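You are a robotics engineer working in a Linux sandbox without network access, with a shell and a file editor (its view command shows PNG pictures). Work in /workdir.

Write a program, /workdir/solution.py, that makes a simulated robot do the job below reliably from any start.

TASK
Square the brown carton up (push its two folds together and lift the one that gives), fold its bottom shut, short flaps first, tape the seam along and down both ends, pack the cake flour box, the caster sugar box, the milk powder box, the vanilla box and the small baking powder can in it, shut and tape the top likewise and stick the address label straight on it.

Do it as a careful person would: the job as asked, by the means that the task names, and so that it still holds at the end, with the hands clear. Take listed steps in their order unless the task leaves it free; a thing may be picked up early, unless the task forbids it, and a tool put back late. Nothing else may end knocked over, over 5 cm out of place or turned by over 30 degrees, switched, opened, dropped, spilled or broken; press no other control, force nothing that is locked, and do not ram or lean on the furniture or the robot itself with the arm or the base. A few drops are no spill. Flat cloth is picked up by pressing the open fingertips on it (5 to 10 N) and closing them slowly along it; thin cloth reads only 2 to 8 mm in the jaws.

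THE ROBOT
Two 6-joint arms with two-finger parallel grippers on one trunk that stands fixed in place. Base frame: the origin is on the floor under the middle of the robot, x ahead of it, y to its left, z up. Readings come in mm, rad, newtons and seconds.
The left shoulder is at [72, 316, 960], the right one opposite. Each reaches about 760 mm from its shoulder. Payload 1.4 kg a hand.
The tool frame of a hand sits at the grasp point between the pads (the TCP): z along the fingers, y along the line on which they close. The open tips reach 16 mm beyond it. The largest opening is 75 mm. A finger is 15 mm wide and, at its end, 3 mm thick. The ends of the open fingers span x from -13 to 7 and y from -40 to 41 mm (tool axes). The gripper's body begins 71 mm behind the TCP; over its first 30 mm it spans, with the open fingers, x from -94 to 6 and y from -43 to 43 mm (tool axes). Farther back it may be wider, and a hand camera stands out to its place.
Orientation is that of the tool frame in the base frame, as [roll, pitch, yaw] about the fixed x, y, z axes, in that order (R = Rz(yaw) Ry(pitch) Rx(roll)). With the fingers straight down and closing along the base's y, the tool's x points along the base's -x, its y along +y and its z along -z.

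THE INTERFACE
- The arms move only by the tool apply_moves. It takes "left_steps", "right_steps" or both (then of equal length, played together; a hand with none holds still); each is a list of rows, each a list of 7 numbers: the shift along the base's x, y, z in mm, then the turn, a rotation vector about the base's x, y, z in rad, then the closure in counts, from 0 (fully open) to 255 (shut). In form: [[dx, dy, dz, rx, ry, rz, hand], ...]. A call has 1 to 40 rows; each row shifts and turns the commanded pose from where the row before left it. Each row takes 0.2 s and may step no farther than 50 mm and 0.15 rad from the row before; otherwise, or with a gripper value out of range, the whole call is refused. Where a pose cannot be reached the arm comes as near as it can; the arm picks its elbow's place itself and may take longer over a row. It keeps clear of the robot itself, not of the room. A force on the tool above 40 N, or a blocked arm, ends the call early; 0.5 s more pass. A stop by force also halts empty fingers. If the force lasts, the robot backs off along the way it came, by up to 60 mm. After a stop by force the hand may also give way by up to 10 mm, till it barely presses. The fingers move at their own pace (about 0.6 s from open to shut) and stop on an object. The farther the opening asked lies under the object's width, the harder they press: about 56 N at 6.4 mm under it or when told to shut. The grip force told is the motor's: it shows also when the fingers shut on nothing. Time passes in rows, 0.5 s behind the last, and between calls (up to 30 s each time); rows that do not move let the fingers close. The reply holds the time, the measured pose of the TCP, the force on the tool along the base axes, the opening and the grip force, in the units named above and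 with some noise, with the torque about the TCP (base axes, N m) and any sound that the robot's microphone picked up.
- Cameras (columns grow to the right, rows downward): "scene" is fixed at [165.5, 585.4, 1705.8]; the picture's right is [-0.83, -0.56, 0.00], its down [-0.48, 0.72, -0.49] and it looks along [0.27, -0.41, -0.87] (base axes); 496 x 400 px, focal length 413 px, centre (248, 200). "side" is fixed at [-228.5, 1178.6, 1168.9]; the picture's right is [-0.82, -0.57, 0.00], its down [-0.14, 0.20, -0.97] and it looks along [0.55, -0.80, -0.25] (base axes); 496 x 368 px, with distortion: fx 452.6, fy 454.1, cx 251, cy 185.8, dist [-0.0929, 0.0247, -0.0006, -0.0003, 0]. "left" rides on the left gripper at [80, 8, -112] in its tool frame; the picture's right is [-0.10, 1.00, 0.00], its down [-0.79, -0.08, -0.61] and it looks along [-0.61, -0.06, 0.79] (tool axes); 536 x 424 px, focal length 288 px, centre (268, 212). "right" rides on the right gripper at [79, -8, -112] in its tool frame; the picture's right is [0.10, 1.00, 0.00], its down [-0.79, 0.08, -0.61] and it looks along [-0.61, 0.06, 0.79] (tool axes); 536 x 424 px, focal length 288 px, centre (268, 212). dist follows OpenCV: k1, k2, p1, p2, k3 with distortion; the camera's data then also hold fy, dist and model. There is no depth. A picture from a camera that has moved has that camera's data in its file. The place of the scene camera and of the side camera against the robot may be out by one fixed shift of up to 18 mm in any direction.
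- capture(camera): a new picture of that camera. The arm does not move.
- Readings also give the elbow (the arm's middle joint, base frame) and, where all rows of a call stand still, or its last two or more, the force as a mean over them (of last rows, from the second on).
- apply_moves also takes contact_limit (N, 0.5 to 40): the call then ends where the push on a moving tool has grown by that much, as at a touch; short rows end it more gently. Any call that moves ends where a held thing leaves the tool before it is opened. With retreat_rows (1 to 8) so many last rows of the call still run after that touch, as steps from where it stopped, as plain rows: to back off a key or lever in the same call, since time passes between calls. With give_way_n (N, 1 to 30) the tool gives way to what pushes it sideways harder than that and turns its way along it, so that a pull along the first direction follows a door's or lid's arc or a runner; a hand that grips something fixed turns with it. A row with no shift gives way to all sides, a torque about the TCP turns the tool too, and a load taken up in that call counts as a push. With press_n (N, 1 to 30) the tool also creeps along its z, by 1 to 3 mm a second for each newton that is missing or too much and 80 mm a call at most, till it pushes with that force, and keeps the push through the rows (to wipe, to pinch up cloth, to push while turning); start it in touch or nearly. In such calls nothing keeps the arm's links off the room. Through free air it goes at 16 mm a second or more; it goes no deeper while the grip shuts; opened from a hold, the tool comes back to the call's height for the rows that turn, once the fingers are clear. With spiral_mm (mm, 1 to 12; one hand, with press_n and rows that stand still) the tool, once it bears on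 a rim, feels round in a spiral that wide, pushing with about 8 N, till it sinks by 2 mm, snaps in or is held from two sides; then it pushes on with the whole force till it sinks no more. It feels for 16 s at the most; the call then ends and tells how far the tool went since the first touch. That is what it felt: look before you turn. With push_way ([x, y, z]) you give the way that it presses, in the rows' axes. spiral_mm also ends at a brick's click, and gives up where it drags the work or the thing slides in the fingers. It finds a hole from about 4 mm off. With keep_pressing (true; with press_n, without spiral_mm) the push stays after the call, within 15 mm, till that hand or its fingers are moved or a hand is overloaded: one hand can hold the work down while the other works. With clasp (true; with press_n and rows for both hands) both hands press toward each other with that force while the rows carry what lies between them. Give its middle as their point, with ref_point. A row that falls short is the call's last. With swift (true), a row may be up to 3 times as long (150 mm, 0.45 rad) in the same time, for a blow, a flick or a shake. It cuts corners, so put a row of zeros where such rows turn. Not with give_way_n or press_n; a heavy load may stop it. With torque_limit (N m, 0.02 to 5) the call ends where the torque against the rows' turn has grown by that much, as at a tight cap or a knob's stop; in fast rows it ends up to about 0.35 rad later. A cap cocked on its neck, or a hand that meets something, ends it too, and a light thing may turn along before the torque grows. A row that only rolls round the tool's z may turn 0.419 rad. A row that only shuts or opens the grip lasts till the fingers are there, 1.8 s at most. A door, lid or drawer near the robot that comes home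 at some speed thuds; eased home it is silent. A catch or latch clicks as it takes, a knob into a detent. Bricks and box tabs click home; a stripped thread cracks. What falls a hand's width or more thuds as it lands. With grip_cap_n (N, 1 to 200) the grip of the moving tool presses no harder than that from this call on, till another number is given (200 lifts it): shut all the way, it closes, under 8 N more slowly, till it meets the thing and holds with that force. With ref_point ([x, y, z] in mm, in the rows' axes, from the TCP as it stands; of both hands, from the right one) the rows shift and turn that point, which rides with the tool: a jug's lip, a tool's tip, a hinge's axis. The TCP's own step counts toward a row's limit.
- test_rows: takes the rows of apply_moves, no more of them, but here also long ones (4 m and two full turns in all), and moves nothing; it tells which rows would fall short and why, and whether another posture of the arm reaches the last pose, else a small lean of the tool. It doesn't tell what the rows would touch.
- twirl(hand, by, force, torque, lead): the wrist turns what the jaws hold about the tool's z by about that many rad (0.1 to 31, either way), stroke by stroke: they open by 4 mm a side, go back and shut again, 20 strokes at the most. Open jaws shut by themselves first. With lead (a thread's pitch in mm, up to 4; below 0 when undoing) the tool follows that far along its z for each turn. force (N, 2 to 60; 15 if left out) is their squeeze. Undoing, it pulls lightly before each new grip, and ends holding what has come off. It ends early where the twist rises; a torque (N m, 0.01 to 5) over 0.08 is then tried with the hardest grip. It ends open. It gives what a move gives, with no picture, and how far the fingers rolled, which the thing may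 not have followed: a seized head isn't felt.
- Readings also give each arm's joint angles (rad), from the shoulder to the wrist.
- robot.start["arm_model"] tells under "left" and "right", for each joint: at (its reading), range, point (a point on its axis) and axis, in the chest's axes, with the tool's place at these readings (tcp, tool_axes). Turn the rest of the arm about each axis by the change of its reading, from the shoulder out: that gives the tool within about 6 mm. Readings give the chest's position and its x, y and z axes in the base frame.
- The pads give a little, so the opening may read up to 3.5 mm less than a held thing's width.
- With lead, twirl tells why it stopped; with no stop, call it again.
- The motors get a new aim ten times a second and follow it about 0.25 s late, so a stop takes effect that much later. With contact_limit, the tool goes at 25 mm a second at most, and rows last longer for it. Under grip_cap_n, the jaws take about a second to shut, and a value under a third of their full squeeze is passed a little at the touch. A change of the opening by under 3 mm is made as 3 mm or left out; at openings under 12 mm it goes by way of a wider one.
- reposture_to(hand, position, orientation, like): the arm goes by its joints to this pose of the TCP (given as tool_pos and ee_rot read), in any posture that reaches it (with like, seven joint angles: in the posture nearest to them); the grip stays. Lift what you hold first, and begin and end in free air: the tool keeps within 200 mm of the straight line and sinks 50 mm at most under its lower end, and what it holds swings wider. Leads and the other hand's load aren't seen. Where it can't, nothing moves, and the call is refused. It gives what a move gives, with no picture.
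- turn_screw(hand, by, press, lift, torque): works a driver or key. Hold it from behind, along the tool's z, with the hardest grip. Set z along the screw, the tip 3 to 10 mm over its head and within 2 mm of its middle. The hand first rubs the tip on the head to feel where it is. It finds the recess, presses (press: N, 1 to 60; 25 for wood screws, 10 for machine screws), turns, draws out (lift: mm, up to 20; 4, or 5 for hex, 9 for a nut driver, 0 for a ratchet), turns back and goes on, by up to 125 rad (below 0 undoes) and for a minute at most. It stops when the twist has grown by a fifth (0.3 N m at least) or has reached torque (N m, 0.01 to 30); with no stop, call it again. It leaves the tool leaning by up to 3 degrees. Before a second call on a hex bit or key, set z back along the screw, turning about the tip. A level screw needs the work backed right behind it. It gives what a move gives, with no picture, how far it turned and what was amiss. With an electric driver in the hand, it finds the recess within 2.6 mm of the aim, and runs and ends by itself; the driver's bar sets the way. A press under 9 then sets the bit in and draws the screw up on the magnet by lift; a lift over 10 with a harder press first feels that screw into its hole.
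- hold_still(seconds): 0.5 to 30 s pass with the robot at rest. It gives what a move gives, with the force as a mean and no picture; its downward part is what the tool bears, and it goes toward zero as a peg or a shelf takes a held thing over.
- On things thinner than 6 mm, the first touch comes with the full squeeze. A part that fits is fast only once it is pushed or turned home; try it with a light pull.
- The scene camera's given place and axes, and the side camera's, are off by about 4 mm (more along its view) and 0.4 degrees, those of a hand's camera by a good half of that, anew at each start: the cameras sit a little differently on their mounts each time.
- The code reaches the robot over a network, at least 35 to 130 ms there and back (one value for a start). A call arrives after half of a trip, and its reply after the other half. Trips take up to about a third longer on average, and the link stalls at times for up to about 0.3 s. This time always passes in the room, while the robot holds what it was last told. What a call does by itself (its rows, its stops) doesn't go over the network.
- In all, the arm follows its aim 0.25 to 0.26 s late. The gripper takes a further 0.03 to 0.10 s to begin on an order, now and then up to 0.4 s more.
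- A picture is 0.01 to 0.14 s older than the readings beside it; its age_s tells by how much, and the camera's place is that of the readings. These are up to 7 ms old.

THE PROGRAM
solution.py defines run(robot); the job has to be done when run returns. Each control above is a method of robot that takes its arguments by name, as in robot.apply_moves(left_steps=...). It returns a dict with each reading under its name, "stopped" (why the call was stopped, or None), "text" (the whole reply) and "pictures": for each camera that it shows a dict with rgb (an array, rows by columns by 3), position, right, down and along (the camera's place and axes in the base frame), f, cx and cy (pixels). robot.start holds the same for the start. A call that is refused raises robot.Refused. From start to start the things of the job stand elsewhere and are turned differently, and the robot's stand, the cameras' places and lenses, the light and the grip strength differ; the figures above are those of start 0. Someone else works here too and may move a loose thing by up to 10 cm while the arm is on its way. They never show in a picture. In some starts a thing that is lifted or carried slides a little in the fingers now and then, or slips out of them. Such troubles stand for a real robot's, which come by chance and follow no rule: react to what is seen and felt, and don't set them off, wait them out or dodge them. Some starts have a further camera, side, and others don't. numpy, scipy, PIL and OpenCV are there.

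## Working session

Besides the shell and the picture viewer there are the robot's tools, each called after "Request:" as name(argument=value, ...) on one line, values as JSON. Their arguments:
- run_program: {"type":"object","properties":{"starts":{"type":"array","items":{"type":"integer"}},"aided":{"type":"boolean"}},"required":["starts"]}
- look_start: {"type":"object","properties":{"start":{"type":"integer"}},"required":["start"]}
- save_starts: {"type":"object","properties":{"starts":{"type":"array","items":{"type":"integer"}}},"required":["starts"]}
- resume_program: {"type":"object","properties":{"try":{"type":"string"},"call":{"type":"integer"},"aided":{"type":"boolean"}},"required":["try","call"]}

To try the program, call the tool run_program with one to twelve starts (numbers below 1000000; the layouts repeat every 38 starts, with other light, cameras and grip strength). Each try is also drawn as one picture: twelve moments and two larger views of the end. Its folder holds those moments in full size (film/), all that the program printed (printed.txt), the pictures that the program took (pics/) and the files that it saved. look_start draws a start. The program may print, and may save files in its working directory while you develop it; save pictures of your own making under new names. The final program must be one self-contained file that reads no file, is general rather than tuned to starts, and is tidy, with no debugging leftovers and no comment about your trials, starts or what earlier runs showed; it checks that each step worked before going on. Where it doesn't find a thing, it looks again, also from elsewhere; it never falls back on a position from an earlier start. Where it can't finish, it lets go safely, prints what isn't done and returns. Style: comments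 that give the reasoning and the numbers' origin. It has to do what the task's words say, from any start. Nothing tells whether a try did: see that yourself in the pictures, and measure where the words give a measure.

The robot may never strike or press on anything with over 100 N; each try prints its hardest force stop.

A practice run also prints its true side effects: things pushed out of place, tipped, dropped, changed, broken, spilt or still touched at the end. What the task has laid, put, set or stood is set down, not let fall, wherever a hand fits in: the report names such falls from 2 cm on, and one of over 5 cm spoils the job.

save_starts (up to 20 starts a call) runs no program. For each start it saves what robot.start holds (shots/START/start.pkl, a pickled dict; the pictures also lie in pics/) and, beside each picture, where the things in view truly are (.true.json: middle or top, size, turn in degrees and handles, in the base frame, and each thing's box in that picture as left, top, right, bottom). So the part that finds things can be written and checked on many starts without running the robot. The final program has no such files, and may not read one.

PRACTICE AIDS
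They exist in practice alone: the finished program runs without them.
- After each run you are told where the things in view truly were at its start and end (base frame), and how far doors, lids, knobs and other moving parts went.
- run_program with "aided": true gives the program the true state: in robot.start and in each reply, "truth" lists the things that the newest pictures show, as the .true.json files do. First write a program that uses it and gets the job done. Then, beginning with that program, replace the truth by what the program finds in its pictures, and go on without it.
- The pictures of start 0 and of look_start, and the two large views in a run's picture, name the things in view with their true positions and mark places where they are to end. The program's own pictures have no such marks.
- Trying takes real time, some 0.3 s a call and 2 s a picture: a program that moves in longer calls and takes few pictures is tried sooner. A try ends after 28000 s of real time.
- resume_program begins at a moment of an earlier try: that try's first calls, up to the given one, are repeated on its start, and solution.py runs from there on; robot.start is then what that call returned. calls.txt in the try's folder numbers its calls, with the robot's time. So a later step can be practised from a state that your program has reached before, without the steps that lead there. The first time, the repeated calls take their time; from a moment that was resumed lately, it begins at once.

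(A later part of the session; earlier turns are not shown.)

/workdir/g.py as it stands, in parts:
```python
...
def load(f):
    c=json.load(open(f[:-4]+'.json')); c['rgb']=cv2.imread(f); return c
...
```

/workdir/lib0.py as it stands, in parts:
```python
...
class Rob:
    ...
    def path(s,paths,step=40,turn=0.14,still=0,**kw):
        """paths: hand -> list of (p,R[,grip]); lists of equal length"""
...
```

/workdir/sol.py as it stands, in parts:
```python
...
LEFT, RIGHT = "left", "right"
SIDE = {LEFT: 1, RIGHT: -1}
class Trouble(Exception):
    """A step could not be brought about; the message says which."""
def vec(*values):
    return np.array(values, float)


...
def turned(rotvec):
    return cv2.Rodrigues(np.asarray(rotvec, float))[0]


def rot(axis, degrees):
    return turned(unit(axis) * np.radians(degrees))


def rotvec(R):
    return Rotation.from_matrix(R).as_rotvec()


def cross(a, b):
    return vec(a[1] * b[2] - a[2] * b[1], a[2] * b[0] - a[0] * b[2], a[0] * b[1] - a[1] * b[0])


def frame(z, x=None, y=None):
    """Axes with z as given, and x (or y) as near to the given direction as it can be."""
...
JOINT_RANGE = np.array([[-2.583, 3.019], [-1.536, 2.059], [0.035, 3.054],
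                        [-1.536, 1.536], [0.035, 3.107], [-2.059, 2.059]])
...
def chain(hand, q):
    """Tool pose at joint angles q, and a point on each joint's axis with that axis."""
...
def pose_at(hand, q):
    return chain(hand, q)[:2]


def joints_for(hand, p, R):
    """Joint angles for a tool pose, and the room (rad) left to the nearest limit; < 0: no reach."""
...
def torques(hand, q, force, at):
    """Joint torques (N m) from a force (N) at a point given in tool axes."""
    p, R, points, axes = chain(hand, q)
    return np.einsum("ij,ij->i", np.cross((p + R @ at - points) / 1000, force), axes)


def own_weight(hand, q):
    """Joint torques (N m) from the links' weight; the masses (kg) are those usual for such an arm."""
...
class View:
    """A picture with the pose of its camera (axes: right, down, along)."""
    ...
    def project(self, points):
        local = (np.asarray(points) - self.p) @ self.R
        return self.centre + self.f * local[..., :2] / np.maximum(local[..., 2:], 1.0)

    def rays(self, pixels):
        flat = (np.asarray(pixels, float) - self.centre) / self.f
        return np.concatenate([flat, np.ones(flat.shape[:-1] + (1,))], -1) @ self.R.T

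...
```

View /workdir/v/a.png

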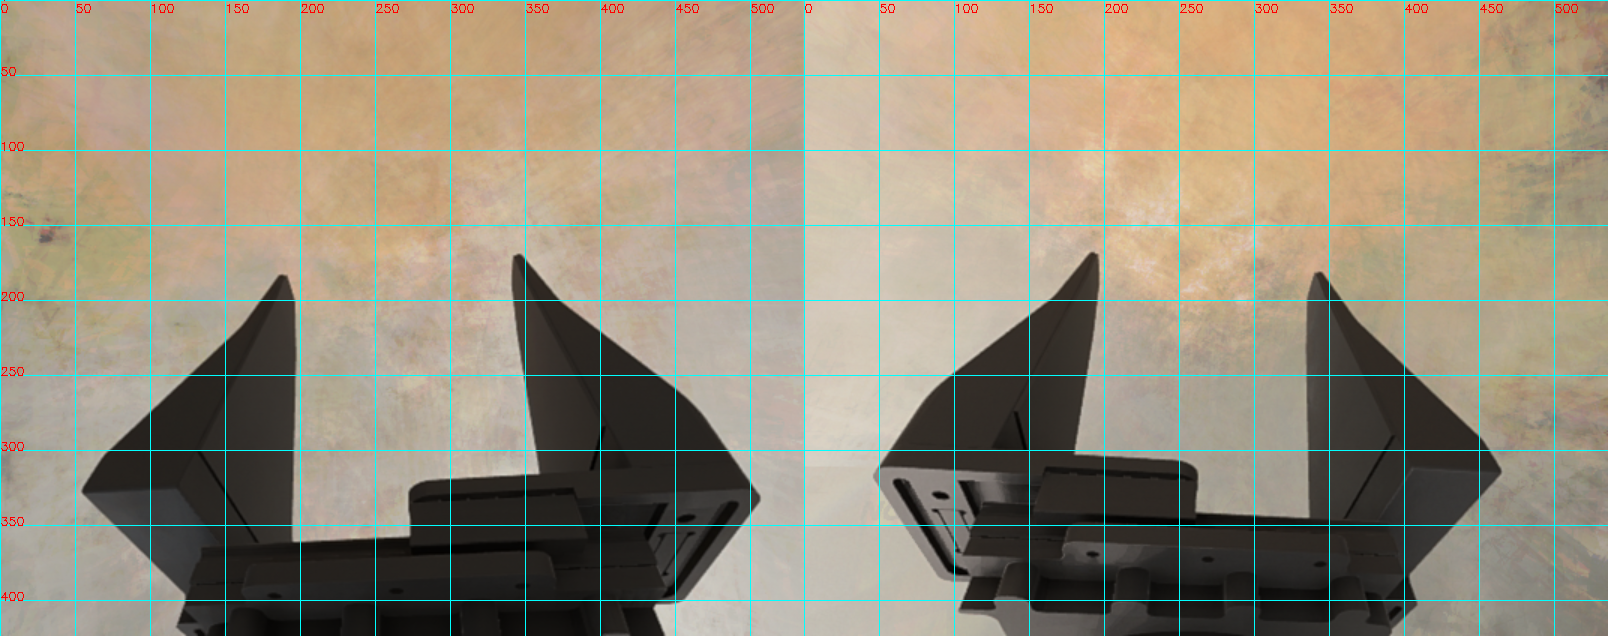

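```bash
cd /workdir; cat > src/b_robot.py <<'E'
# ----------------------------------------------------------------------------------------------
# Moving the soft arms to true poses.
# ----------------------------------------------------------------------------------------------
# A joint comes to rest this far behind its command (measured on free moves, rad).
FRICTION_LAG = np.radians([0.35, 0.75, 0.9, 0.85, 0.8, 0.65])
# Motor torque for each radian of lag (N m), from the lag under known loads.
STIFFNESS = vec(80, 80, 80, 25, 25, 25)
# Give of the gears between a motor and its link (rad for each N m), from bundle-adjusted pictures.
GEAR_GIVE = np.radians([0.04, 0.04, 0.04, 0.35, 0.8, 0.5])
OPEN, SHUT = 0, 255


def jaws(width):
    """The closure in counts for an opening in mm."""
    return int(round(255 * (1 - np.clip(width, 0, 75) / 75)))


class Arm:
    """What is known of one arm: how its true joints differ from the read ones, and its command."""

    def __init__(self, hand, reading):
        self.hand = hand
        self.offset = np.zeros(6)    # true minus read joint angles, found from pictures
        self.give = GEAR_GIVE.copy()
        self.mount = np.zeros(6)     # error of the camera's stated place (mm) and turn (rad), tool axes
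        self.bias = np.zeros(6)      # lag that friction and load don't explain, learnt while moving
        self.way = np.zeros(6)       # the direction in which each joint moved last
        self.load = (0.0, np.zeros(3))    # weight (N) in the hand and its centre in tool axes
        self.grip = jaws(reading[hand + "_grip_width"])
        self.read(reading)
        self.command = self.read_pose
        self.aim = self.pose()

    def read(self, reading):
        h = self.hand
        self.read_pose = (vec(*reading[h + "_tool_pos"]), Rotation.from_euler("xyz", reading[h + "_ee_rot"]).as_matrix())
        self.q = joints_for(h, *self.read_pose)[0]
        self.force = vec(*reading.get(h + "_mean force", reading[h + "_contact_force"]))
        self.width = reading[h + "_grip_width"]

    def load_torque(self, q):
        return torques(self.hand, q, -self.load[0] * Z, self.load[1])

    def true_minus_read(self, q):
        return self.offset + self.give * (own_weight(self.hand, q) + self.load_torque(q))

    def pose(self):
        """The true pose of the tool."""
        return pose_at(self.hand, self.q + self.true_minus_read(self.q))

    def point(self, in_tool):
        p, R = self.pose()
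        return p + R @ in_tool

    def reading_for(self, pose):
        """The joint readings at which the tool truly has this pose."""
        q = joints_for(self.hand, *pose)[0]
        return q - self.true_minus_read(q)

    def room(self, pose):
        return joints_for(self.hand, *pose_at(self.hand, self.reading_for(pose)))[1]

    def command_for(self, q):
        return q + self.bias + self.way * FRICTION_LAG - self.load_torque(q) / STIFFNESS

    def row_to(self, command):
        (p0, R0), (p1, R1) = self.command, command
        self.command = command
        return [*map(float, p1 - p0), *map(float, rotvec(R1 @ R0.T)), self.grip]


def between(a, b, t):
    return a[0] + (b[0] - a[0]) * t, turned(rotvec(b[1] @ a[1].T) * t) @ a[1]


class Robot:
    """Both arms, moved along true poses."""

    def __init__(self, link):
        self.link = link
        self.arm = {hand: Arm(hand, link.start) for hand in SIDE}
        self.reading = link.start

    def send(self, rows, **options):
        """Play rows for one hand or both; False if a force stopped them."""
        count = len(next(iter(rows.values())))
        for first in range(0, count, 40):
            steps = {hand + "_steps": r[first:first + 40] for hand, r in rows.items()}
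            self.reading = self.link.apply_moves(**steps, **options)
            for arm in self.arm.values():
                arm.read(self.reading)
            if self.reading["stopped"]:
                for hand in rows:
                    arm = self.arm[hand]
                    arm.command, arm.aim = arm.read_pose, arm.pose()
                return False
        return True

    def follow(self, paths, speed=150.0, wait=0, **options):
        """Lead the hands through their lists of poses (of equal length) in straight lines.

        speed is in mm/s; a radian of turn counts as 250 mm. wait rows stand still at the end.
        """
        poses = {hand: [] for hand in paths}
        last = {hand: self.arm[hand].aim for hand in paths}
        for step in zip(*paths.values()):
            far = max(max(np.linalg.norm(pose[0] - last[hand][0]), 250 * np.linalg.norm(rotvec(pose[1] @ last[hand][1].T)))
                      for hand, pose in zip(paths, step))
            count = max(1, int(np.ceil(far / min(0.2 * speed, 32.0) - 0.1)))
            for hand, pose in zip(paths, step):
                poses[hand] += [between(last[hand], pose, (k + 1) / count) for k in range(count)]
                last[hand] = pose
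        for hand in paths:
            for pose in poses[hand]:
                if self.arm[hand].room(pose) < -0.03:
                    raise Trouble(f"the {hand} arm cannot reach {np.round(pose[0])}")
        commands = {}
        for hand in paths:
            arm = self.arm[hand]
            turning_point = arm.reading_for(arm.aim)
            commands[hand] = []
            for pose in poses[hand] + poses[hand][-1:] * wait:
                q = arm.reading_for(pose)
                # The allowance for friction swings over as a joint turns back, within 0.4 degrees.
                arm.way = np.clip(arm.way + (q - turning_point) / 0.0035, -1, 1)
                turning_point = q
                commands[hand].append(pose_at(hand, np.clip(arm.command_for(q), *(JOINT_RANGE + [0.01, -0.01]).T)))
            arm.aim = poses[hand][-1]
        return self.play(commands, **options)

    def play(self, commands, **options):
        """Send commanded poses as rows, splitting steps over the limits of 50 mm and 0.15 rad."""
        rows = {hand: [] for hand in commands}
        for step in zip(*commands.values()):
            starts = [self.arm[hand].command for hand in commands]
            parts = int(max(max(np.linalg.norm(b[0] - a[0]) / 49, np.linalg.norm(rotvec(b[1] @ a[1].T)) / 0.148)
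                            for a, b in zip(starts, step))) + 1
            for hand, a, b in zip(commands, starts, step):
                rows[hand] += [self.arm[hand].row_to(between(a, b, (k + 1) / parts)) for k in range(parts)]
        return self.send(rows, **options)

    def line(self, hand, p=None, R=None, **options):
        aim = self.arm[hand].aim
        return self.follow({hand: [(aim[0] if p is None else p, aim[1] if R is None else R)]}, **options)

    def shift(self, hand, by, **options):
        return self.line(hand, self.arm[hand].aim[0] + by, **options)

    def arc(self, hand, pose, start=None, count=6):
        """Poses on the way that turns all joints evenly, which stays within their ranges."""
        q0, q1 = (joints_for(hand, *end)[0] for end in (start or self.arm[hand].aim, pose))
        return [pose_at(hand, q0 + (q1 - q0) * k / count) for k in range(1, count)] + [pose]

    def swing(self, goals, **options):
        return self.follow({hand: self.arc(hand, pose) for hand, pose in goals.items()}, **options)

    def settle(self, *hands, within=1.5, tries=3):
        """In free air: nudge the joints that friction has left off their aim."""
        for _ in range(tries):
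            commands = {}
            for hand in hands:
                arm = self.arm[hand]
                p, R = arm.pose()
                if max(np.linalg.norm(p - arm.aim[0]), 120 * np.linalg.norm(rotvec(R @ arm.aim[1].T))) < within:
                    continue
                q = arm.reading_for(arm.aim)
                error = q - arm.q
                off = np.abs(error) > np.radians([0.1, 0.12, 0.12, 0.25, 0.25, 0.4])
                onward = off & (error * arm.way > 0)
                arm.bias = np.clip(arm.bias + np.where(onward, 0.9 * error, 0.4 * error * off), -0.06, 0.06)
                arm.way = np.where(off & ~onward, 0.8 * np.sign(error), arm.way)
                commands[hand] = [pose_at(hand, arm.command_for(q))] * 2
            if not commands:
                return
            self.play(commands)

    def grip(self, closures, wait=2, **options):
        for hand, closure in closures.items():
            self.arm[hand].grip = closure
        return self.play({hand: [self.arm[hand].command] * wait for hand in closures}, **options)

    def look(self, hand):
        """A picture from a hand's camera, placed by the arm's true pose."""
        arm = self.arm[hand]
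        view = View(self.link.capture(camera=hand)["pictures"][hand])
        p, R = arm.read_pose
        view.hand, view.q, view.torque = hand, arm.q, own_weight(hand, arm.q) + arm.load_torque(arm.q)
        view.on_tool = R.T @ (view.p - p), R.T @ view.R
        view.free = clear_of_fingers(view.rgb.shape[:2], arm.width)
        place(view, arm)
        return view


def place(view, arm, play=0.0):
    """Set a hand picture's pose from its joint readings; play is an extra turn of each joint."""
    p, R = pose_at(view.hand, view.q + arm.offset + arm.give * view.torque + play)
    view.p = p + R @ (view.on_tool[0] + arm.mount[:3])
    view.R = R @ turned(arm.mount[3:]) @ view.on_tool[1]


def clear_of_fingers(shape, width):
    """Where a hand's picture is not hidden by its own gripper (outlines read off such pictures)."""
    hidden = np.zeros(shape, np.uint8)
    hidden[295:] = 1
    inward = 2.0 * (75 - width) / 2
    for side in (-1, 1):
        outline = [(76 - inward, 156), (58 - inward, 172), (58 - 1.3 * inward, 300), (250 - 2.2 * inward, 300)]
        cv2.fillConvexPoly(hidden, np.int32([(268 + side * u, v) for u, v in outline]), 1)
    return hidden == 0
E
cat > src/c_calib.py <<'E'
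# ----------------------------------------------------------------------------------------------
# Calibration: the joints' offsets, from how the same spots appear in pictures from many postures.
# ----------------------------------------------------------------------------------------------
def feature_tracks(views):
    """Spots seen in two or more pictures, as lists of (picture number, pixel)."""
    sift, matcher, found = cv2.SIFT_create(1200, contrastThreshold=0.015), cv2.BFMatcher(), []
    for view in views:
        keys, marks = sift.detectAndCompute(cv2.cvtColor(view.rgb, cv2.COLOR_RGB2GRAY), view.free.astype(np.uint8))
        # OpenCV's SIFT reports places a quarter pixel too far right and down.
        found.append((np.array([k.pt for k in keys]).reshape(-1, 2) - 0.25, marks))
    parent = {}

    def root(item):
        while parent.setdefault(item, item) != item:
            item = parent[item]
        return item

    for i, a in enumerate(views):
        for j, b in enumerate(views[:i]):
            if min(len(found[i][0]), len(found[j][0])) < 12:
                continue
            pairs = np.array([(m.queryIdx, m.trainIdx) for m, second in matcher.knnMatch(found[i][1], found[j][1], k=2)
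                              if m.distance < 0.75 * second.distance]).reshape(-1, 2)
            if len(pairs) < 10:
                continue
            flat_a, flat_b = (found[i][0][pairs[:, 0]] - a.centre) / a.f, (found[j][0][pairs[:, 1]] - b.centre) / b.f
            agree = cv2.findEssentialMat(flat_a, flat_b, np.eye(3), cv2.RANSAC, 0.99, 1 / a.f)[1]
            if agree is not None and agree.sum() >= 9:
                for m, n in pairs[agree.ravel() > 0]:
                    parent[root((i, m))] = root((j, n))
    groups = {}
    for item in list(parent):
        groups.setdefault(root(item), []).append(item)
    return [[(i, found[i][0][k]) for i, k in group] for group in groups.values()
            if len({i for i, _ in group}) == len(group)]


def meeting_point(origins, directions):
    """The point nearest to several rays, and how well they fix it (0: parallel)."""
    d = directions / np.linalg.norm(directions, axis=1, keepdims=True)
    across = np.eye(3) - d[:, :, None] * d[:, None, :]
    total = across.sum(0)
    return np.linalg.solve(total + 1e-9 * np.eye(3), np.einsum("nij,nj->i", across, origins)), np.linalg.eigvalsh(total)[0]


def pixel_slopes(view, points):
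    """How pixels move with their points (n, 2, 3) and with a shift and turn of the camera (n, 2, 6)."""
    lever = points - view.p
    local = lever @ view.R
    slope = np.zeros((len(points), 2, 3))
    slope[:, 0, 0] = slope[:, 1, 1] = 1
    slope[:, :, 2] = -local[:, :2] / local[:, 2:]
    slope = (view.f / local[:, 2])[:, None, None] * slope @ view.R.T
    return slope, np.concatenate([-slope, np.cross(slope, lever[:, None, :])], 2)


def camera_slopes(view):
    """How a hand camera shifts and turns with each joint (6, 6), and with its mount (6, 6)."""
    _, R, points, axes = chain(view.hand, view.q)
    return np.hstack([np.cross(axes, view.p - points), axes]).T, np.kron(np.eye(2), R)


# Spread of the unknowns before any picture: joint offsets and play (measured over many postures), the
# gears' give, and the mount (the stated 2 mm and 0.25 degrees).
OFFSET_SPREAD = np.radians([0.6, 0.6, 0.6, 2.5, 2.5, 2.5])
PLAY_SPREAD = np.radians([0.18, 0.1, 0.1, 0.2, 0.2, 0.2])
ARM_SPREAD = np.r_[OFFSET_SPREAD, 0.5 * GEAR_GIVE, [1.5] * 3, np.radians([0.2] * 3)]


class Calibration:
    """Bundle adjustment over both arms' unknowns (18 each) and each picture's joint play (6)."""

    def __init__(self, arms, views):
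        self.arms, self.views = arms, views
        self.values = np.zeros(36 + 6 * len(views))
        self.spread = np.r_[ARM_SPREAD, ARM_SPREAD, np.tile(PLAY_SPREAD, len(views))]
        self.apply()
        points, sightings = [], []
        for track in feature_tracks(views):
            origins = np.array([views[i].p for i, _ in track])
            point, firmness = meeting_point(origins, np.array([views[i].rays(pixel) for i, pixel in track]))
            # Keep what lies on or over the table, seen from two sides, and off by no more than 9 degrees.
            miss = max(np.linalg.norm(views[i].project(point) - pixel) for i, pixel in track)
            if firmness > 0.01 and miss < 45 and 150 < point[0] < 1100 and abs(point[1]) < 800 and 660 < point[2] < 1200:
                sightings += [(i, len(points), *pixel) for i, pixel in track]
                points.append(point)
        self.points, sightings = np.array(points).reshape(-1, 3), np.array(sightings).reshape(-1, 4)
        self.seen_in, self.seen, self.pixels = sightings[:, 0].astype(int), sightings[:, 1].astype(int), sightings[:, 2:]
        self.miss = np.zeros(len(sightings))

    def apply(self):
        for k, hand in enumerate(SIDE):
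            arm, own = self.arms[hand], self.values[18 * k:18 * k + 18]
            arm.offset, arm.give, arm.mount = own[:6].copy(), GEAR_GIVE + own[6:12], own[12:].copy()
        for i, view in enumerate(self.views):
            place(view, self.arms[view.hand], self.values[36 + 6 * i:42 + 6 * i])

    def camera_by_values(self, i):
        view, slopes = self.views[i], np.zeros((6, len(self.values)))
        by_joint, by_mount = camera_slopes(view)
        first = 18 * list(SIDE).index(view.hand)
        slopes[:, first:first + 18] = np.hstack([by_joint, by_joint * view.torque, by_mount])
        slopes[:, 36 + 6 * i:42 + 6 * i] = by_joint
        return slopes

    def step(self, tolerance, more=None):
        """One Gauss-Newton step; sightings off by over tolerance pixels count less and less.

        more: a further normal matrix and gradient over the cameras' shifts and turns.
        """
        n, m = len(self.views), len(self.points)
        cameras, gradient = np.zeros((6 * n, 6 * n)), np.zeros(6 * n)
        mixed, own, own_gradient = np.zeros((6 * n, m, 3)), np.tile(1e-5 * np.eye(3), (m, 1, 1)), np.zeros((m, 3))
        for i, view in enumerate(self.views):
            mine, block = self.seen_in == i, slice(6 * i, 6 * i + 6)
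            which = self.seen[mine]
            error = view.project(self.points[which]) - self.pixels[mine]
            self.miss[mine] = np.linalg.norm(error, axis=1)
            # A feature's place is good to about 0.4 pixels.
            weight = 1 / (0.4 * np.sqrt(1 + (self.miss[mine] / tolerance) ** 2))
            by_point, by_camera = (s * weight[:, None, None] for s in pixel_slopes(view, self.points[which]))
            error = error * weight[:, None]
            cameras[block, block] = np.einsum("nki,nkj->ij", by_camera, by_camera)
            gradient[block] = np.einsum("nki,nk->i", by_camera, error)
            mixed[block, which] = np.einsum("nki,nkj->inj", by_camera, by_point)
            own[which] += np.einsum("nki,nkj->nij", by_point, by_point)
            own_gradient[which] += np.einsum("nki,nk->ni", by_point, error)
        inverse = np.linalg.inv(own)
        reduced = np.einsum("cmi,mij->cmj", mixed, inverse).reshape(6 * n, -1)
        cameras -= reduced @ mixed.reshape(6 * n, -1).T
        gradient -= reduced @ own_gradient.ravel()
        if more is not None:
            cameras, gradient = cameras + more[0], gradient + more[1]
        slopes = np.vstack([self.camera_by_values(i) for i in range(n)]) * self.spread
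        normal = slopes.T @ cameras @ slopes + np.eye(len(self.values))
        change = -np.linalg.solve(normal, slopes.T @ gradient + self.values / self.spread)
        self.values += change * self.spread
        self.points -= np.einsum("mij,mj->mi", inverse, own_gradient + np.einsum("cmi,c->mi", mixed, slopes @ change))
        self.apply()
        self.covariance = np.linalg.inv(normal) * np.outer(self.spread, self.spread)

    def solve(self):
        for k in range(22):
            self.step(max(0.6, 20 * 0.8 ** k))
        return [int(np.sum((self.miss < 1.5) & np.isin(self.seen_in, [i for i, v in enumerate(self.views) if v.hand == hand])))
                for hand in SIDE]
E
cat > build.py <<'E'
import glob,sys
src='\n\n'.join(open(f).read().rstrip('\n')+'\n' for f in sorted(glob.glob('/workdir/src/*.py')))
open('/workdir/sol.py','w').write(src)
if len(sys.argv)>1: open('/workdir/solution.py','w').write(src)
E
python3 build.py; cat > t_cal.py <<'E'
from sol import *
import pickle,time,sys
np.set_printoptions(precision=2,suppress=True,linewidth=170)
st=pickle.load(open('shots/0/start.pkl','rb'))
def mkview(x):
    v=View(x['cam']); p,R=x['pose']; v.hand=x['h']; v.q=joints_for(v.hand,p,R)[0]; v.torque=own_weight(v.hand,v.q); v.on_tool=R.T@(v.p-p),R.T@v.R; v.free=clear_of_fingers(v.rgb.shape[:2],75); return v
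if __name__=='__main__':
  for run in ('008_start36','008_start3'):
    D=pickle.load(open(f'runs/{run}/data.pkl','rb'))[1:]; ref=None
    for idx in [list(range(0,90,2))]+[list(range(k,k+8))+list(range(45+k,53+k)) for k in (0,8,16,24,32)]:
        arms={h:Arm(h,st) for h in SIDE}; t=time.time()
        c=Calibration(arms,[mkview(D[i]) for i in idx]); n=c.solve()
        tips=[]
        for h in SIDE:
            a=arms[h]; a.q=joints_for(h,vec(430,100*SIDE[h],800),frame(-Z+0.4*X,x=-X))[0]; tips.append(a.pose()[0])
        if ref is None: ref=np.r_[tips[0],tips[1]]; print(ref,[ (np.degrees(a.give),a.mount[:3]) for a in arms.values()],np.degrees(np.sqrt(np.diag(c.covariance)))[:6])
        print(n,'%.1fs'%(time.time()-t),np.degrees(arms[LEFT].offset),np.degrees(arms[RIGHT].offset),np.r_[tips[0],tips[1]]-ref)
E
python3 t_cal.py
```

```text
[ 413.81  104.33  791.12  410.06 -118.76  787.51] [(array([0.04, 0.05, 0.04, 0.43, 1.12, 0.52]), array([-3.12,  0.4 ,  2.6 ])), (array([0.04, 0.06, 0.05, 0.44, 0.73, 0.52]), array([-1.9 , -1.04,  3.05]))] [0.09 0.14 0.16 0.13 0.07 0.2 ]
[2140, 1761] 83.9s [ 0.28  0.54 -0.09  2.75 -0.92 -1.08] [ 0.15  0.79  0.29  4.24  2.3  -1.38] [0. 0. 0. 0. 0. 0.]
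[745, 1093] 8.2s [ 0.14  0.81 -0.5   3.33 -0.86 -1.34] [ 0.17  0.9   0.04  4.6   2.37 -1.34] [ 0.71  1.29 -0.1   0.32  0.22  0.26]
[952, 562] 11.4s [ 0.12  0.02 -0.05  3.   -0.95 -1.19] [ 0.25  0.69 -0.08  4.62  2.36 -1.59] [0.7  1.01 2.92 0.92 0.9  2.01]
[757, 771] 7.9s [ 0.55  0.52 -0.35  2.79 -0.89 -1.19] [-0.02  0.72  0.06  4.59  2.08 -1.62] [ 0.73 -2.29  1.67  1.19 -0.13  2.5 ]
[729, 416] 10.2s [ 0.19  0.05 -0.26  3.18 -0.79 -1.23] [ 0.1   0.93 -0.39  4.7   2.17 -1.63] [1.64 0.41 4.51 2.87 1.49 3.02]
[487, 568] 11.0s [ 0.35  0.69 -0.23  2.72 -0.97 -1.04] [-0.09  0.69  0.73  4.11  2.31 -1.5 ] [ 0.18 -0.75 -0.48 -0.21 -2.13  0.38]
[428.49  98.24 795.21 429.52 -99.29 795.35] [(array([0.04, 0.05, 0.04, 0.28, 0.81, 0.51]), array([-0.66,  0.32,  2.25])), (array([0.04, 0.05, 0.04, 0.21, 0.7 , 0.52]), array([ 2.4, -0.8, -4.1]))] [0.09 0.13 0.2  0.17 0.08 0.21]
[2588, 2589] 64.2s [-0.82 -0.14  0.53 -1.19 -2.29  1.98] [-0.16  0.06  0.15 -1.12 -0.98 -1.53] [0. 0. 0. 0. 0. 0.]
[799, 988] 8.5s [-0.99  0.17  0.61 -1.47 -2.31  1.82] [-0.13 -0.04  0.43 -1.51 -0.95 -1.48] [ 0.5   1.21 -1.25 -0.39 -0.04 -0.31]
[876, 1023] 10.2s [-1.12 -0.2   0.34 -0.78 -2.17  1.72] [ 0.14  0.02  0.1  -1.26 -1.13 -1.18] [ 0.88  2.62  1.48 -0.45  3.06  1.27]
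[1006, 1115] 7.1s [-0.88  0.11  0.21 -1.22 -2.11  2.12] [-0.05  0.11  0.38 -1.39 -0.97 -1.52] [ 1.56  0.23 -0.96 -0.44  0.64  0.36]
[1157, 1519] 4.8s [-1.28 -0.1   0.55 -1.16 -2.34  1.84] [ 0.08 -0.11  0.07 -0.91 -0.85 -1.39] [ 0.99  3.2  -0.95 -0.65  1.43  1.15]
[1118, 927] 8.5s [-1.09  0.24  0.16 -1.14 -2.25  1.77] [-0.17 -0.13  0.33 -1.1  -1.07 -1.5 ] [ 2.08  1.5  -0.68 -0.73 -0.12  1.13]
```

```bash
cd /workdir
cat >> src/c_calib.py <<'E'


def pointing(tilt, toward=0.0, roll=0.0):
    """Tool axes with the fingers raised by tilt degrees from straight down, toward that azimuth."""
    return rot(Z, toward) @ rot(Y, -tilt) @ frame(-Z, x=-X) @ rot(Z, roll)


# Postures of the left arm for the survey (the right one mirrors them): place, tilt, azimuth, roll.
# They keep 200 mm over the table, short of the leaflet, and turn every wrist joint both ways.
SURVEY = [((230, 420, 1080), 18, 5, 0), ((350, 400, 1000), 8, 0, -40), ((340, 400, 1020), 45, -55, -25),
          ((330, 230, 1000), 55, -20, 45), ((290, 150, 1090), 22, -20, 0), ((370, 190, 1000), 22, -10, 65),
          ((380, 220, 980), 50, 5, -60), ((270, 300, 1100), 35, 20, -20)]


def survey_pose(hand, place, tilt, toward, roll):
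    s = SIDE[hand]
    return vec(*place) * [1, s, 1], pointing(tilt, s * toward, s * roll)


def survey(robot):
    """Look over the table from all survey postures and calibrate the arms from the pictures."""
    views = []
    for posture in SURVEY:
        robot.swing({hand: survey_pose(hand, *posture) for hand in SIDE}, speed=160, wait=2)
        views += [robot.look(hand) for hand in SIDE]
    calibration = Calibration(robot.arm, views)
    calibration.solve()
    for arm in robot.arm.values():
        arm.aim = arm.pose()
    return calibration
E
cat > dev.py <<'E'
import sys,pickle,os,glob,time,copy
import numpy as np
np.set_printoptions(precision=1,suppress=True,linewidth=170)
import sol
from sol import *
KNOWN=('clock','left_','right_','chest','left joints allow','right joints allow')
class Link:
    def __init__(s,robot,n=0): s.r=robot; s.start=robot.start; s.n=n; s.truth={}; s.clock=robot.start.get('clock',0)
    def __getattr__(s,name):
        f=getattr(s.r,name)
        def call(**kw):
            r=f(**kw); s.n+=1; s.clock=r.get('clock',s.clock)
            if r.get('truth'): s.truth={t['name']:t for t in r['truth']}
            if name!='capture':
                x=[l for l in r['text'].split('\n') if not l.startswith(KNOWN)]
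                if x: print('   !',s.n,name,' | '.join(x)[:230])
            return r
        return call
def begin(robot,frm=None,tag=None):
    sys.stdout=open('log.txt','w',buffering=1)
    if frm is None:
        r=Robot(Link(robot)); return r,{}
    d=sorted(glob.glob(f'/workdir/runs/{frm}*'))[-1]
    n,arms,st=pickle.load(open(f'{d}/ck_{tag}.pkl','rb'))
    L=Link(robot,n); r=Robot.__new__(Robot); r.link=L; r.arm=arms; r.reading=robot.start
    for h,a in arms.items():
        if h+'_tool_pos' in robot.start:
            old=a.read_pose[0]; a.read(robot.start)
            if np.linalg.norm(old-a.read_pose[0])>2: print('RESUME MISMATCH',h,old,a.read_pose[0])
    return r,st
def ck(r,tag,st=None):
    r.grip({h:a.grip for h,a in r.arm.items()},wait=1)
    pickle.dump((r.link.n,r.arm,st or {}),open(f'ck_{tag}.pkl','wb')); print('== CK',tag,'call',r.link.n,'t',r.link.clock)
def show(r,h,tag=''):
    a=r.arm[h]; p,R=a.pose()
    print(f"{tag} {h[0]} p={p} err={p-a.aim[0]} rot={np.degrees(rotvec(R@a.aim[1].T))} F={a.force} w={a.width}")
def state(r,tag='',cams=('scene',)):
    T={}
    for c in cams: r.link.capture(camera=c); T.update(r.link.truth)
    c=T.get('brown carton',{}); ins=T.get('brown carton inside',{})
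    print(tag,f'#{r.link.n} carton',c.get('centre'),c.get('yaw'),c.get('tilt'),'in',ins.get('top'),' '.join(''.join(w[0] for w in n.split()[2:])+'=%g'%t['now'] for n,t in sorted(T.items()) if 'now' in t))
    return T
E
python3 build.py; python3 -c "
from dev import *
for p in SURVEY:
    for h in SIDE: print(np.degrees(joints_for(h,*survey_pose(h,*p))[0]),round(joints_for(h,*survey_pose(h,*p))[1],2),end='  ')
    print()
"
cat > solution.py <<'E'
import sys; sys.path.insert(0,'/workdir')
from dev import *
def run(robot):
    r,st=begin(robot)
    t=time.time(); c=survey(r); print(time.time()-t,len(c.points),[np.degrees(a.offset) for a in r.arm.values()],np.degrees(np.sqrt(np.diag(c.covariance)))[:6]*10)
    ck(r,'cal',dict(cal=c))
    out=[]
    r.swing({LEFT:(vec(400,170,985),pointing(62,-80,0)),RIGHT:(vec(400,-130,900),pointing(0,0,0))})
    for roll,g in ((0,OPEN),(90,OPEN),(90,SHUT),(-90,SHUT)):
        r.arm[RIGHT].grip=g
        r.swing({RIGHT:(vec(400,-100,900),pointing(0,0,roll))},wait=1); show(r,RIGHT,'moved'); r.settle(RIGHT); show(r,RIGHT,'settled'); print(r.link.n)
        out.append((r.look(LEFT),r.arm[RIGHT].pose()))
    rng=np.random.default_rng(0)
    for k in range(6):
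        g={h:(vec(rng.uniform(330,480),s*rng.uniform(150,350),rng.uniform(880,980)),pointing(rng.uniform(15,70),-s*rng.uniform(0,50),rng.uniform(-50,50))) for h,s in SIDE.items()}
        r.swing(g,wait=1); [show(r,h,'moved') for h in SIDE]; n=r.link.n; r.settle(*SIDE); [show(r,h,'  %d settled'%(r.link.n-n)) for h in SIDE]
    pickle.dump(out,open('g.pkl','wb'))
E
```

```text
[-36.6 -14.9  93.3  86.1  80.7 -30.3] 0.03  [-36.6 -14.9  93.3  86.1  80.7 -30.3] 0.03  
[-23.1  10.   88.6  74.1  86.9  17.1] 0.24  [-23.1  10.   88.6  74.1  86.9  17.1] 0.24  
[-37.    8.   91.7  82.4  45.  -67.8] 0.1  [-37.    8.   91.7  82.4  45.  -67.8] 0.1  
[ 21.6 -41.1 143.9  22.2  91.3 -44.1] 0.54  [ 21.6 -41.1 143.9  22.2  91.3 -44.1] 0.54  
[34.2 -4.8 83.6 79.8 95.3 13.2] 0.14  [34.2 -4.8 83.6 79.8 95.3 13.2] 0.14  
[ 28.7  -0.8 103.1  56.7  96.9 -47.6] 0.55  [ 28.7  -0.8 103.1  56.7  96.9 -47.6] 0.55  
[ 14.3 -25.3 139.5  17.4 104.7  72.7] 0.62  [ 14.3 -25.3 139.5  17.4 104.7  72.7] 0.62  
[  2.7 -29.1 101.4  74.8 102.8  38.9] 0.23  [  2.7 -29.1 101.4  74.8 102.8  38.9] 0.23  
```

Request:
run_program(starts=[36], aided=true)

```text
start 36: the program ran to its end; ended at 100 s after 59 calls; force stops 0; side effects: none; picture: runs/009_start36/film.png
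truly, at the start (base frame, mm): brown carton middle [423.0, 95.0, 742.0], turned -88.0 degrees; cake flour box middle [457.0, 333.0, 764.0], turned -170.0 degrees; brown carton inside top [379.0, 94.0, 818.0], turned -88.0 degrees; caster sugar box middle [442.0, 417.0, 761.0], turned -170.0 degrees; milk powder box middle [472.0, 500.0, 759.0], turned -170.0 degrees; vanilla box middle [455.0, 566.0, 758.0], turned -170.0 degrees; small baking powder can middle [365.0, 514.0, 764.0], turned -170.0 degrees; address label middle [393.0, -417.0, 823.0], turned -88.0 degrees; brown carton back bottom flap middle [338.0, -57.0, 751.0], turned to 0.0 degrees (shut 90.0, open 0.0); brown carton front bottom flap middle [334.0, 92.0, 742.0], turned to 0.0 degrees (shut 90.0, open 0.0); brown carton left bottom flap middle [337.0, 128.0, 748.0], turned to 0.0 degrees (shut 90.0, open 0.0); brown carton back wall middle [427.0, -55.0, 751.0], turned to 178.0 degrees (shut 90.0, open 0.0); brown carton left wall middle [422.0, 130.0, 748.0], turned to 2.0 degrees (shut 90.0, open 0.0); brown carton back top flap middle [516.0, -53.0, 751.0], turned to 0.0 degrees (shut 90.0, open 0.0); brown carton front top flap middle [512.0, 97.0, 742.0], turned to 0.0 degrees (shut 90.0, open 0.0); brown carton left top flap middle [507.0, 132.0, 748.0], turned to 0.0 degrees (shut 90.0, open 0.0)
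truly, at the end (base frame, mm): brown carton middle [423.0, 95.0, 742.0], turned -88.0 degrees; cake flour box middle [457.0, 333.0, 764.0], turned -170.0 degrees; brown carton inside top [379.0, 94.0, 818.0], turned -88.0 degrees; caster sugar box middle [442.0, 417.0, 761.0], turned -170.0 degrees; milk powder box middle [472.0, 500.0, 759.0], turned -170.0 degrees; vanilla box middle [455.0, 566.0, 758.0], turned -170.0 degrees; small baking powder can middle [365.0, 514.0, 764.0], turned -170.0 degrees; address label middle [393.0, -417.0, 823.0], turned -88.0 degrees; brown carton left wall middle [422.0, 130.0, 748.0], turned to 2.0 degrees (shut 90.0, open 0.0); label feeder middle [419.0, -416.0, 785.0], turned -88.0 degrees; brown carton left bottom flap middle [337.0, 128.0, 748.0], turned to 0.0 degrees (shut 90.0, open 0.0); brown carton left top flap middle [507.0, 132.0, 748.0], turned to 0.0 degrees (shut 90.0, open 0.0); brown carton front bottom flap middle [334.0, 92.0, 742.0], turned to 0.0 degrees (shut 90.0, open 0.0); red tape gun middle [477.0, -268.0, 777.0], turned 2.0 degrees; tape board middle [476.0, -343.0, 744.0], turned -88.0 degrees; brown carton front top flap middle [512.0, 97.0, 742.0], turned to 0.0 degrees (shut 90.0, open 0.0)
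truly, parts that move: brown carton back bottom flap turns from 90 (shut) to 0 (open) degrees: 0 at the start, 0 to 0 on the way, 0 at the end; brown carton front bottom flap turns from 90 (shut) to 0 (open) degrees: 0 at the start, 0 to 0 on the way, 0 at the end; brown carton left bottom flap turns from 90 (shut) to 0 (open) degrees: 0 at the start, 0 to 0 on the way, 0 at the end; brown carton back wall turns from 90 (shut) to 0 (open) degrees: 178 at the start, 178 to 178 on the way, 178 at the end; brown carton left wall turns from 90 (shut) to 0 (open) degrees: 2 at the start, 2 to 2 on the way, 2 at the end; brown carton back top flap turns from 90 (shut) to 0 (open) degrees: 0 at the start, 0 to 0 on the way, 0 at the end; brown carton front top flap turns from 90 (shut) to 0 (open) degrees: 0 at the start, 0 to 0 on the way, 0 at the end; brown carton left top flap turns from 90 (shut) to 0 (open) degrees: 0 at the start, 0 to 0 on the way, 0 at the end
```

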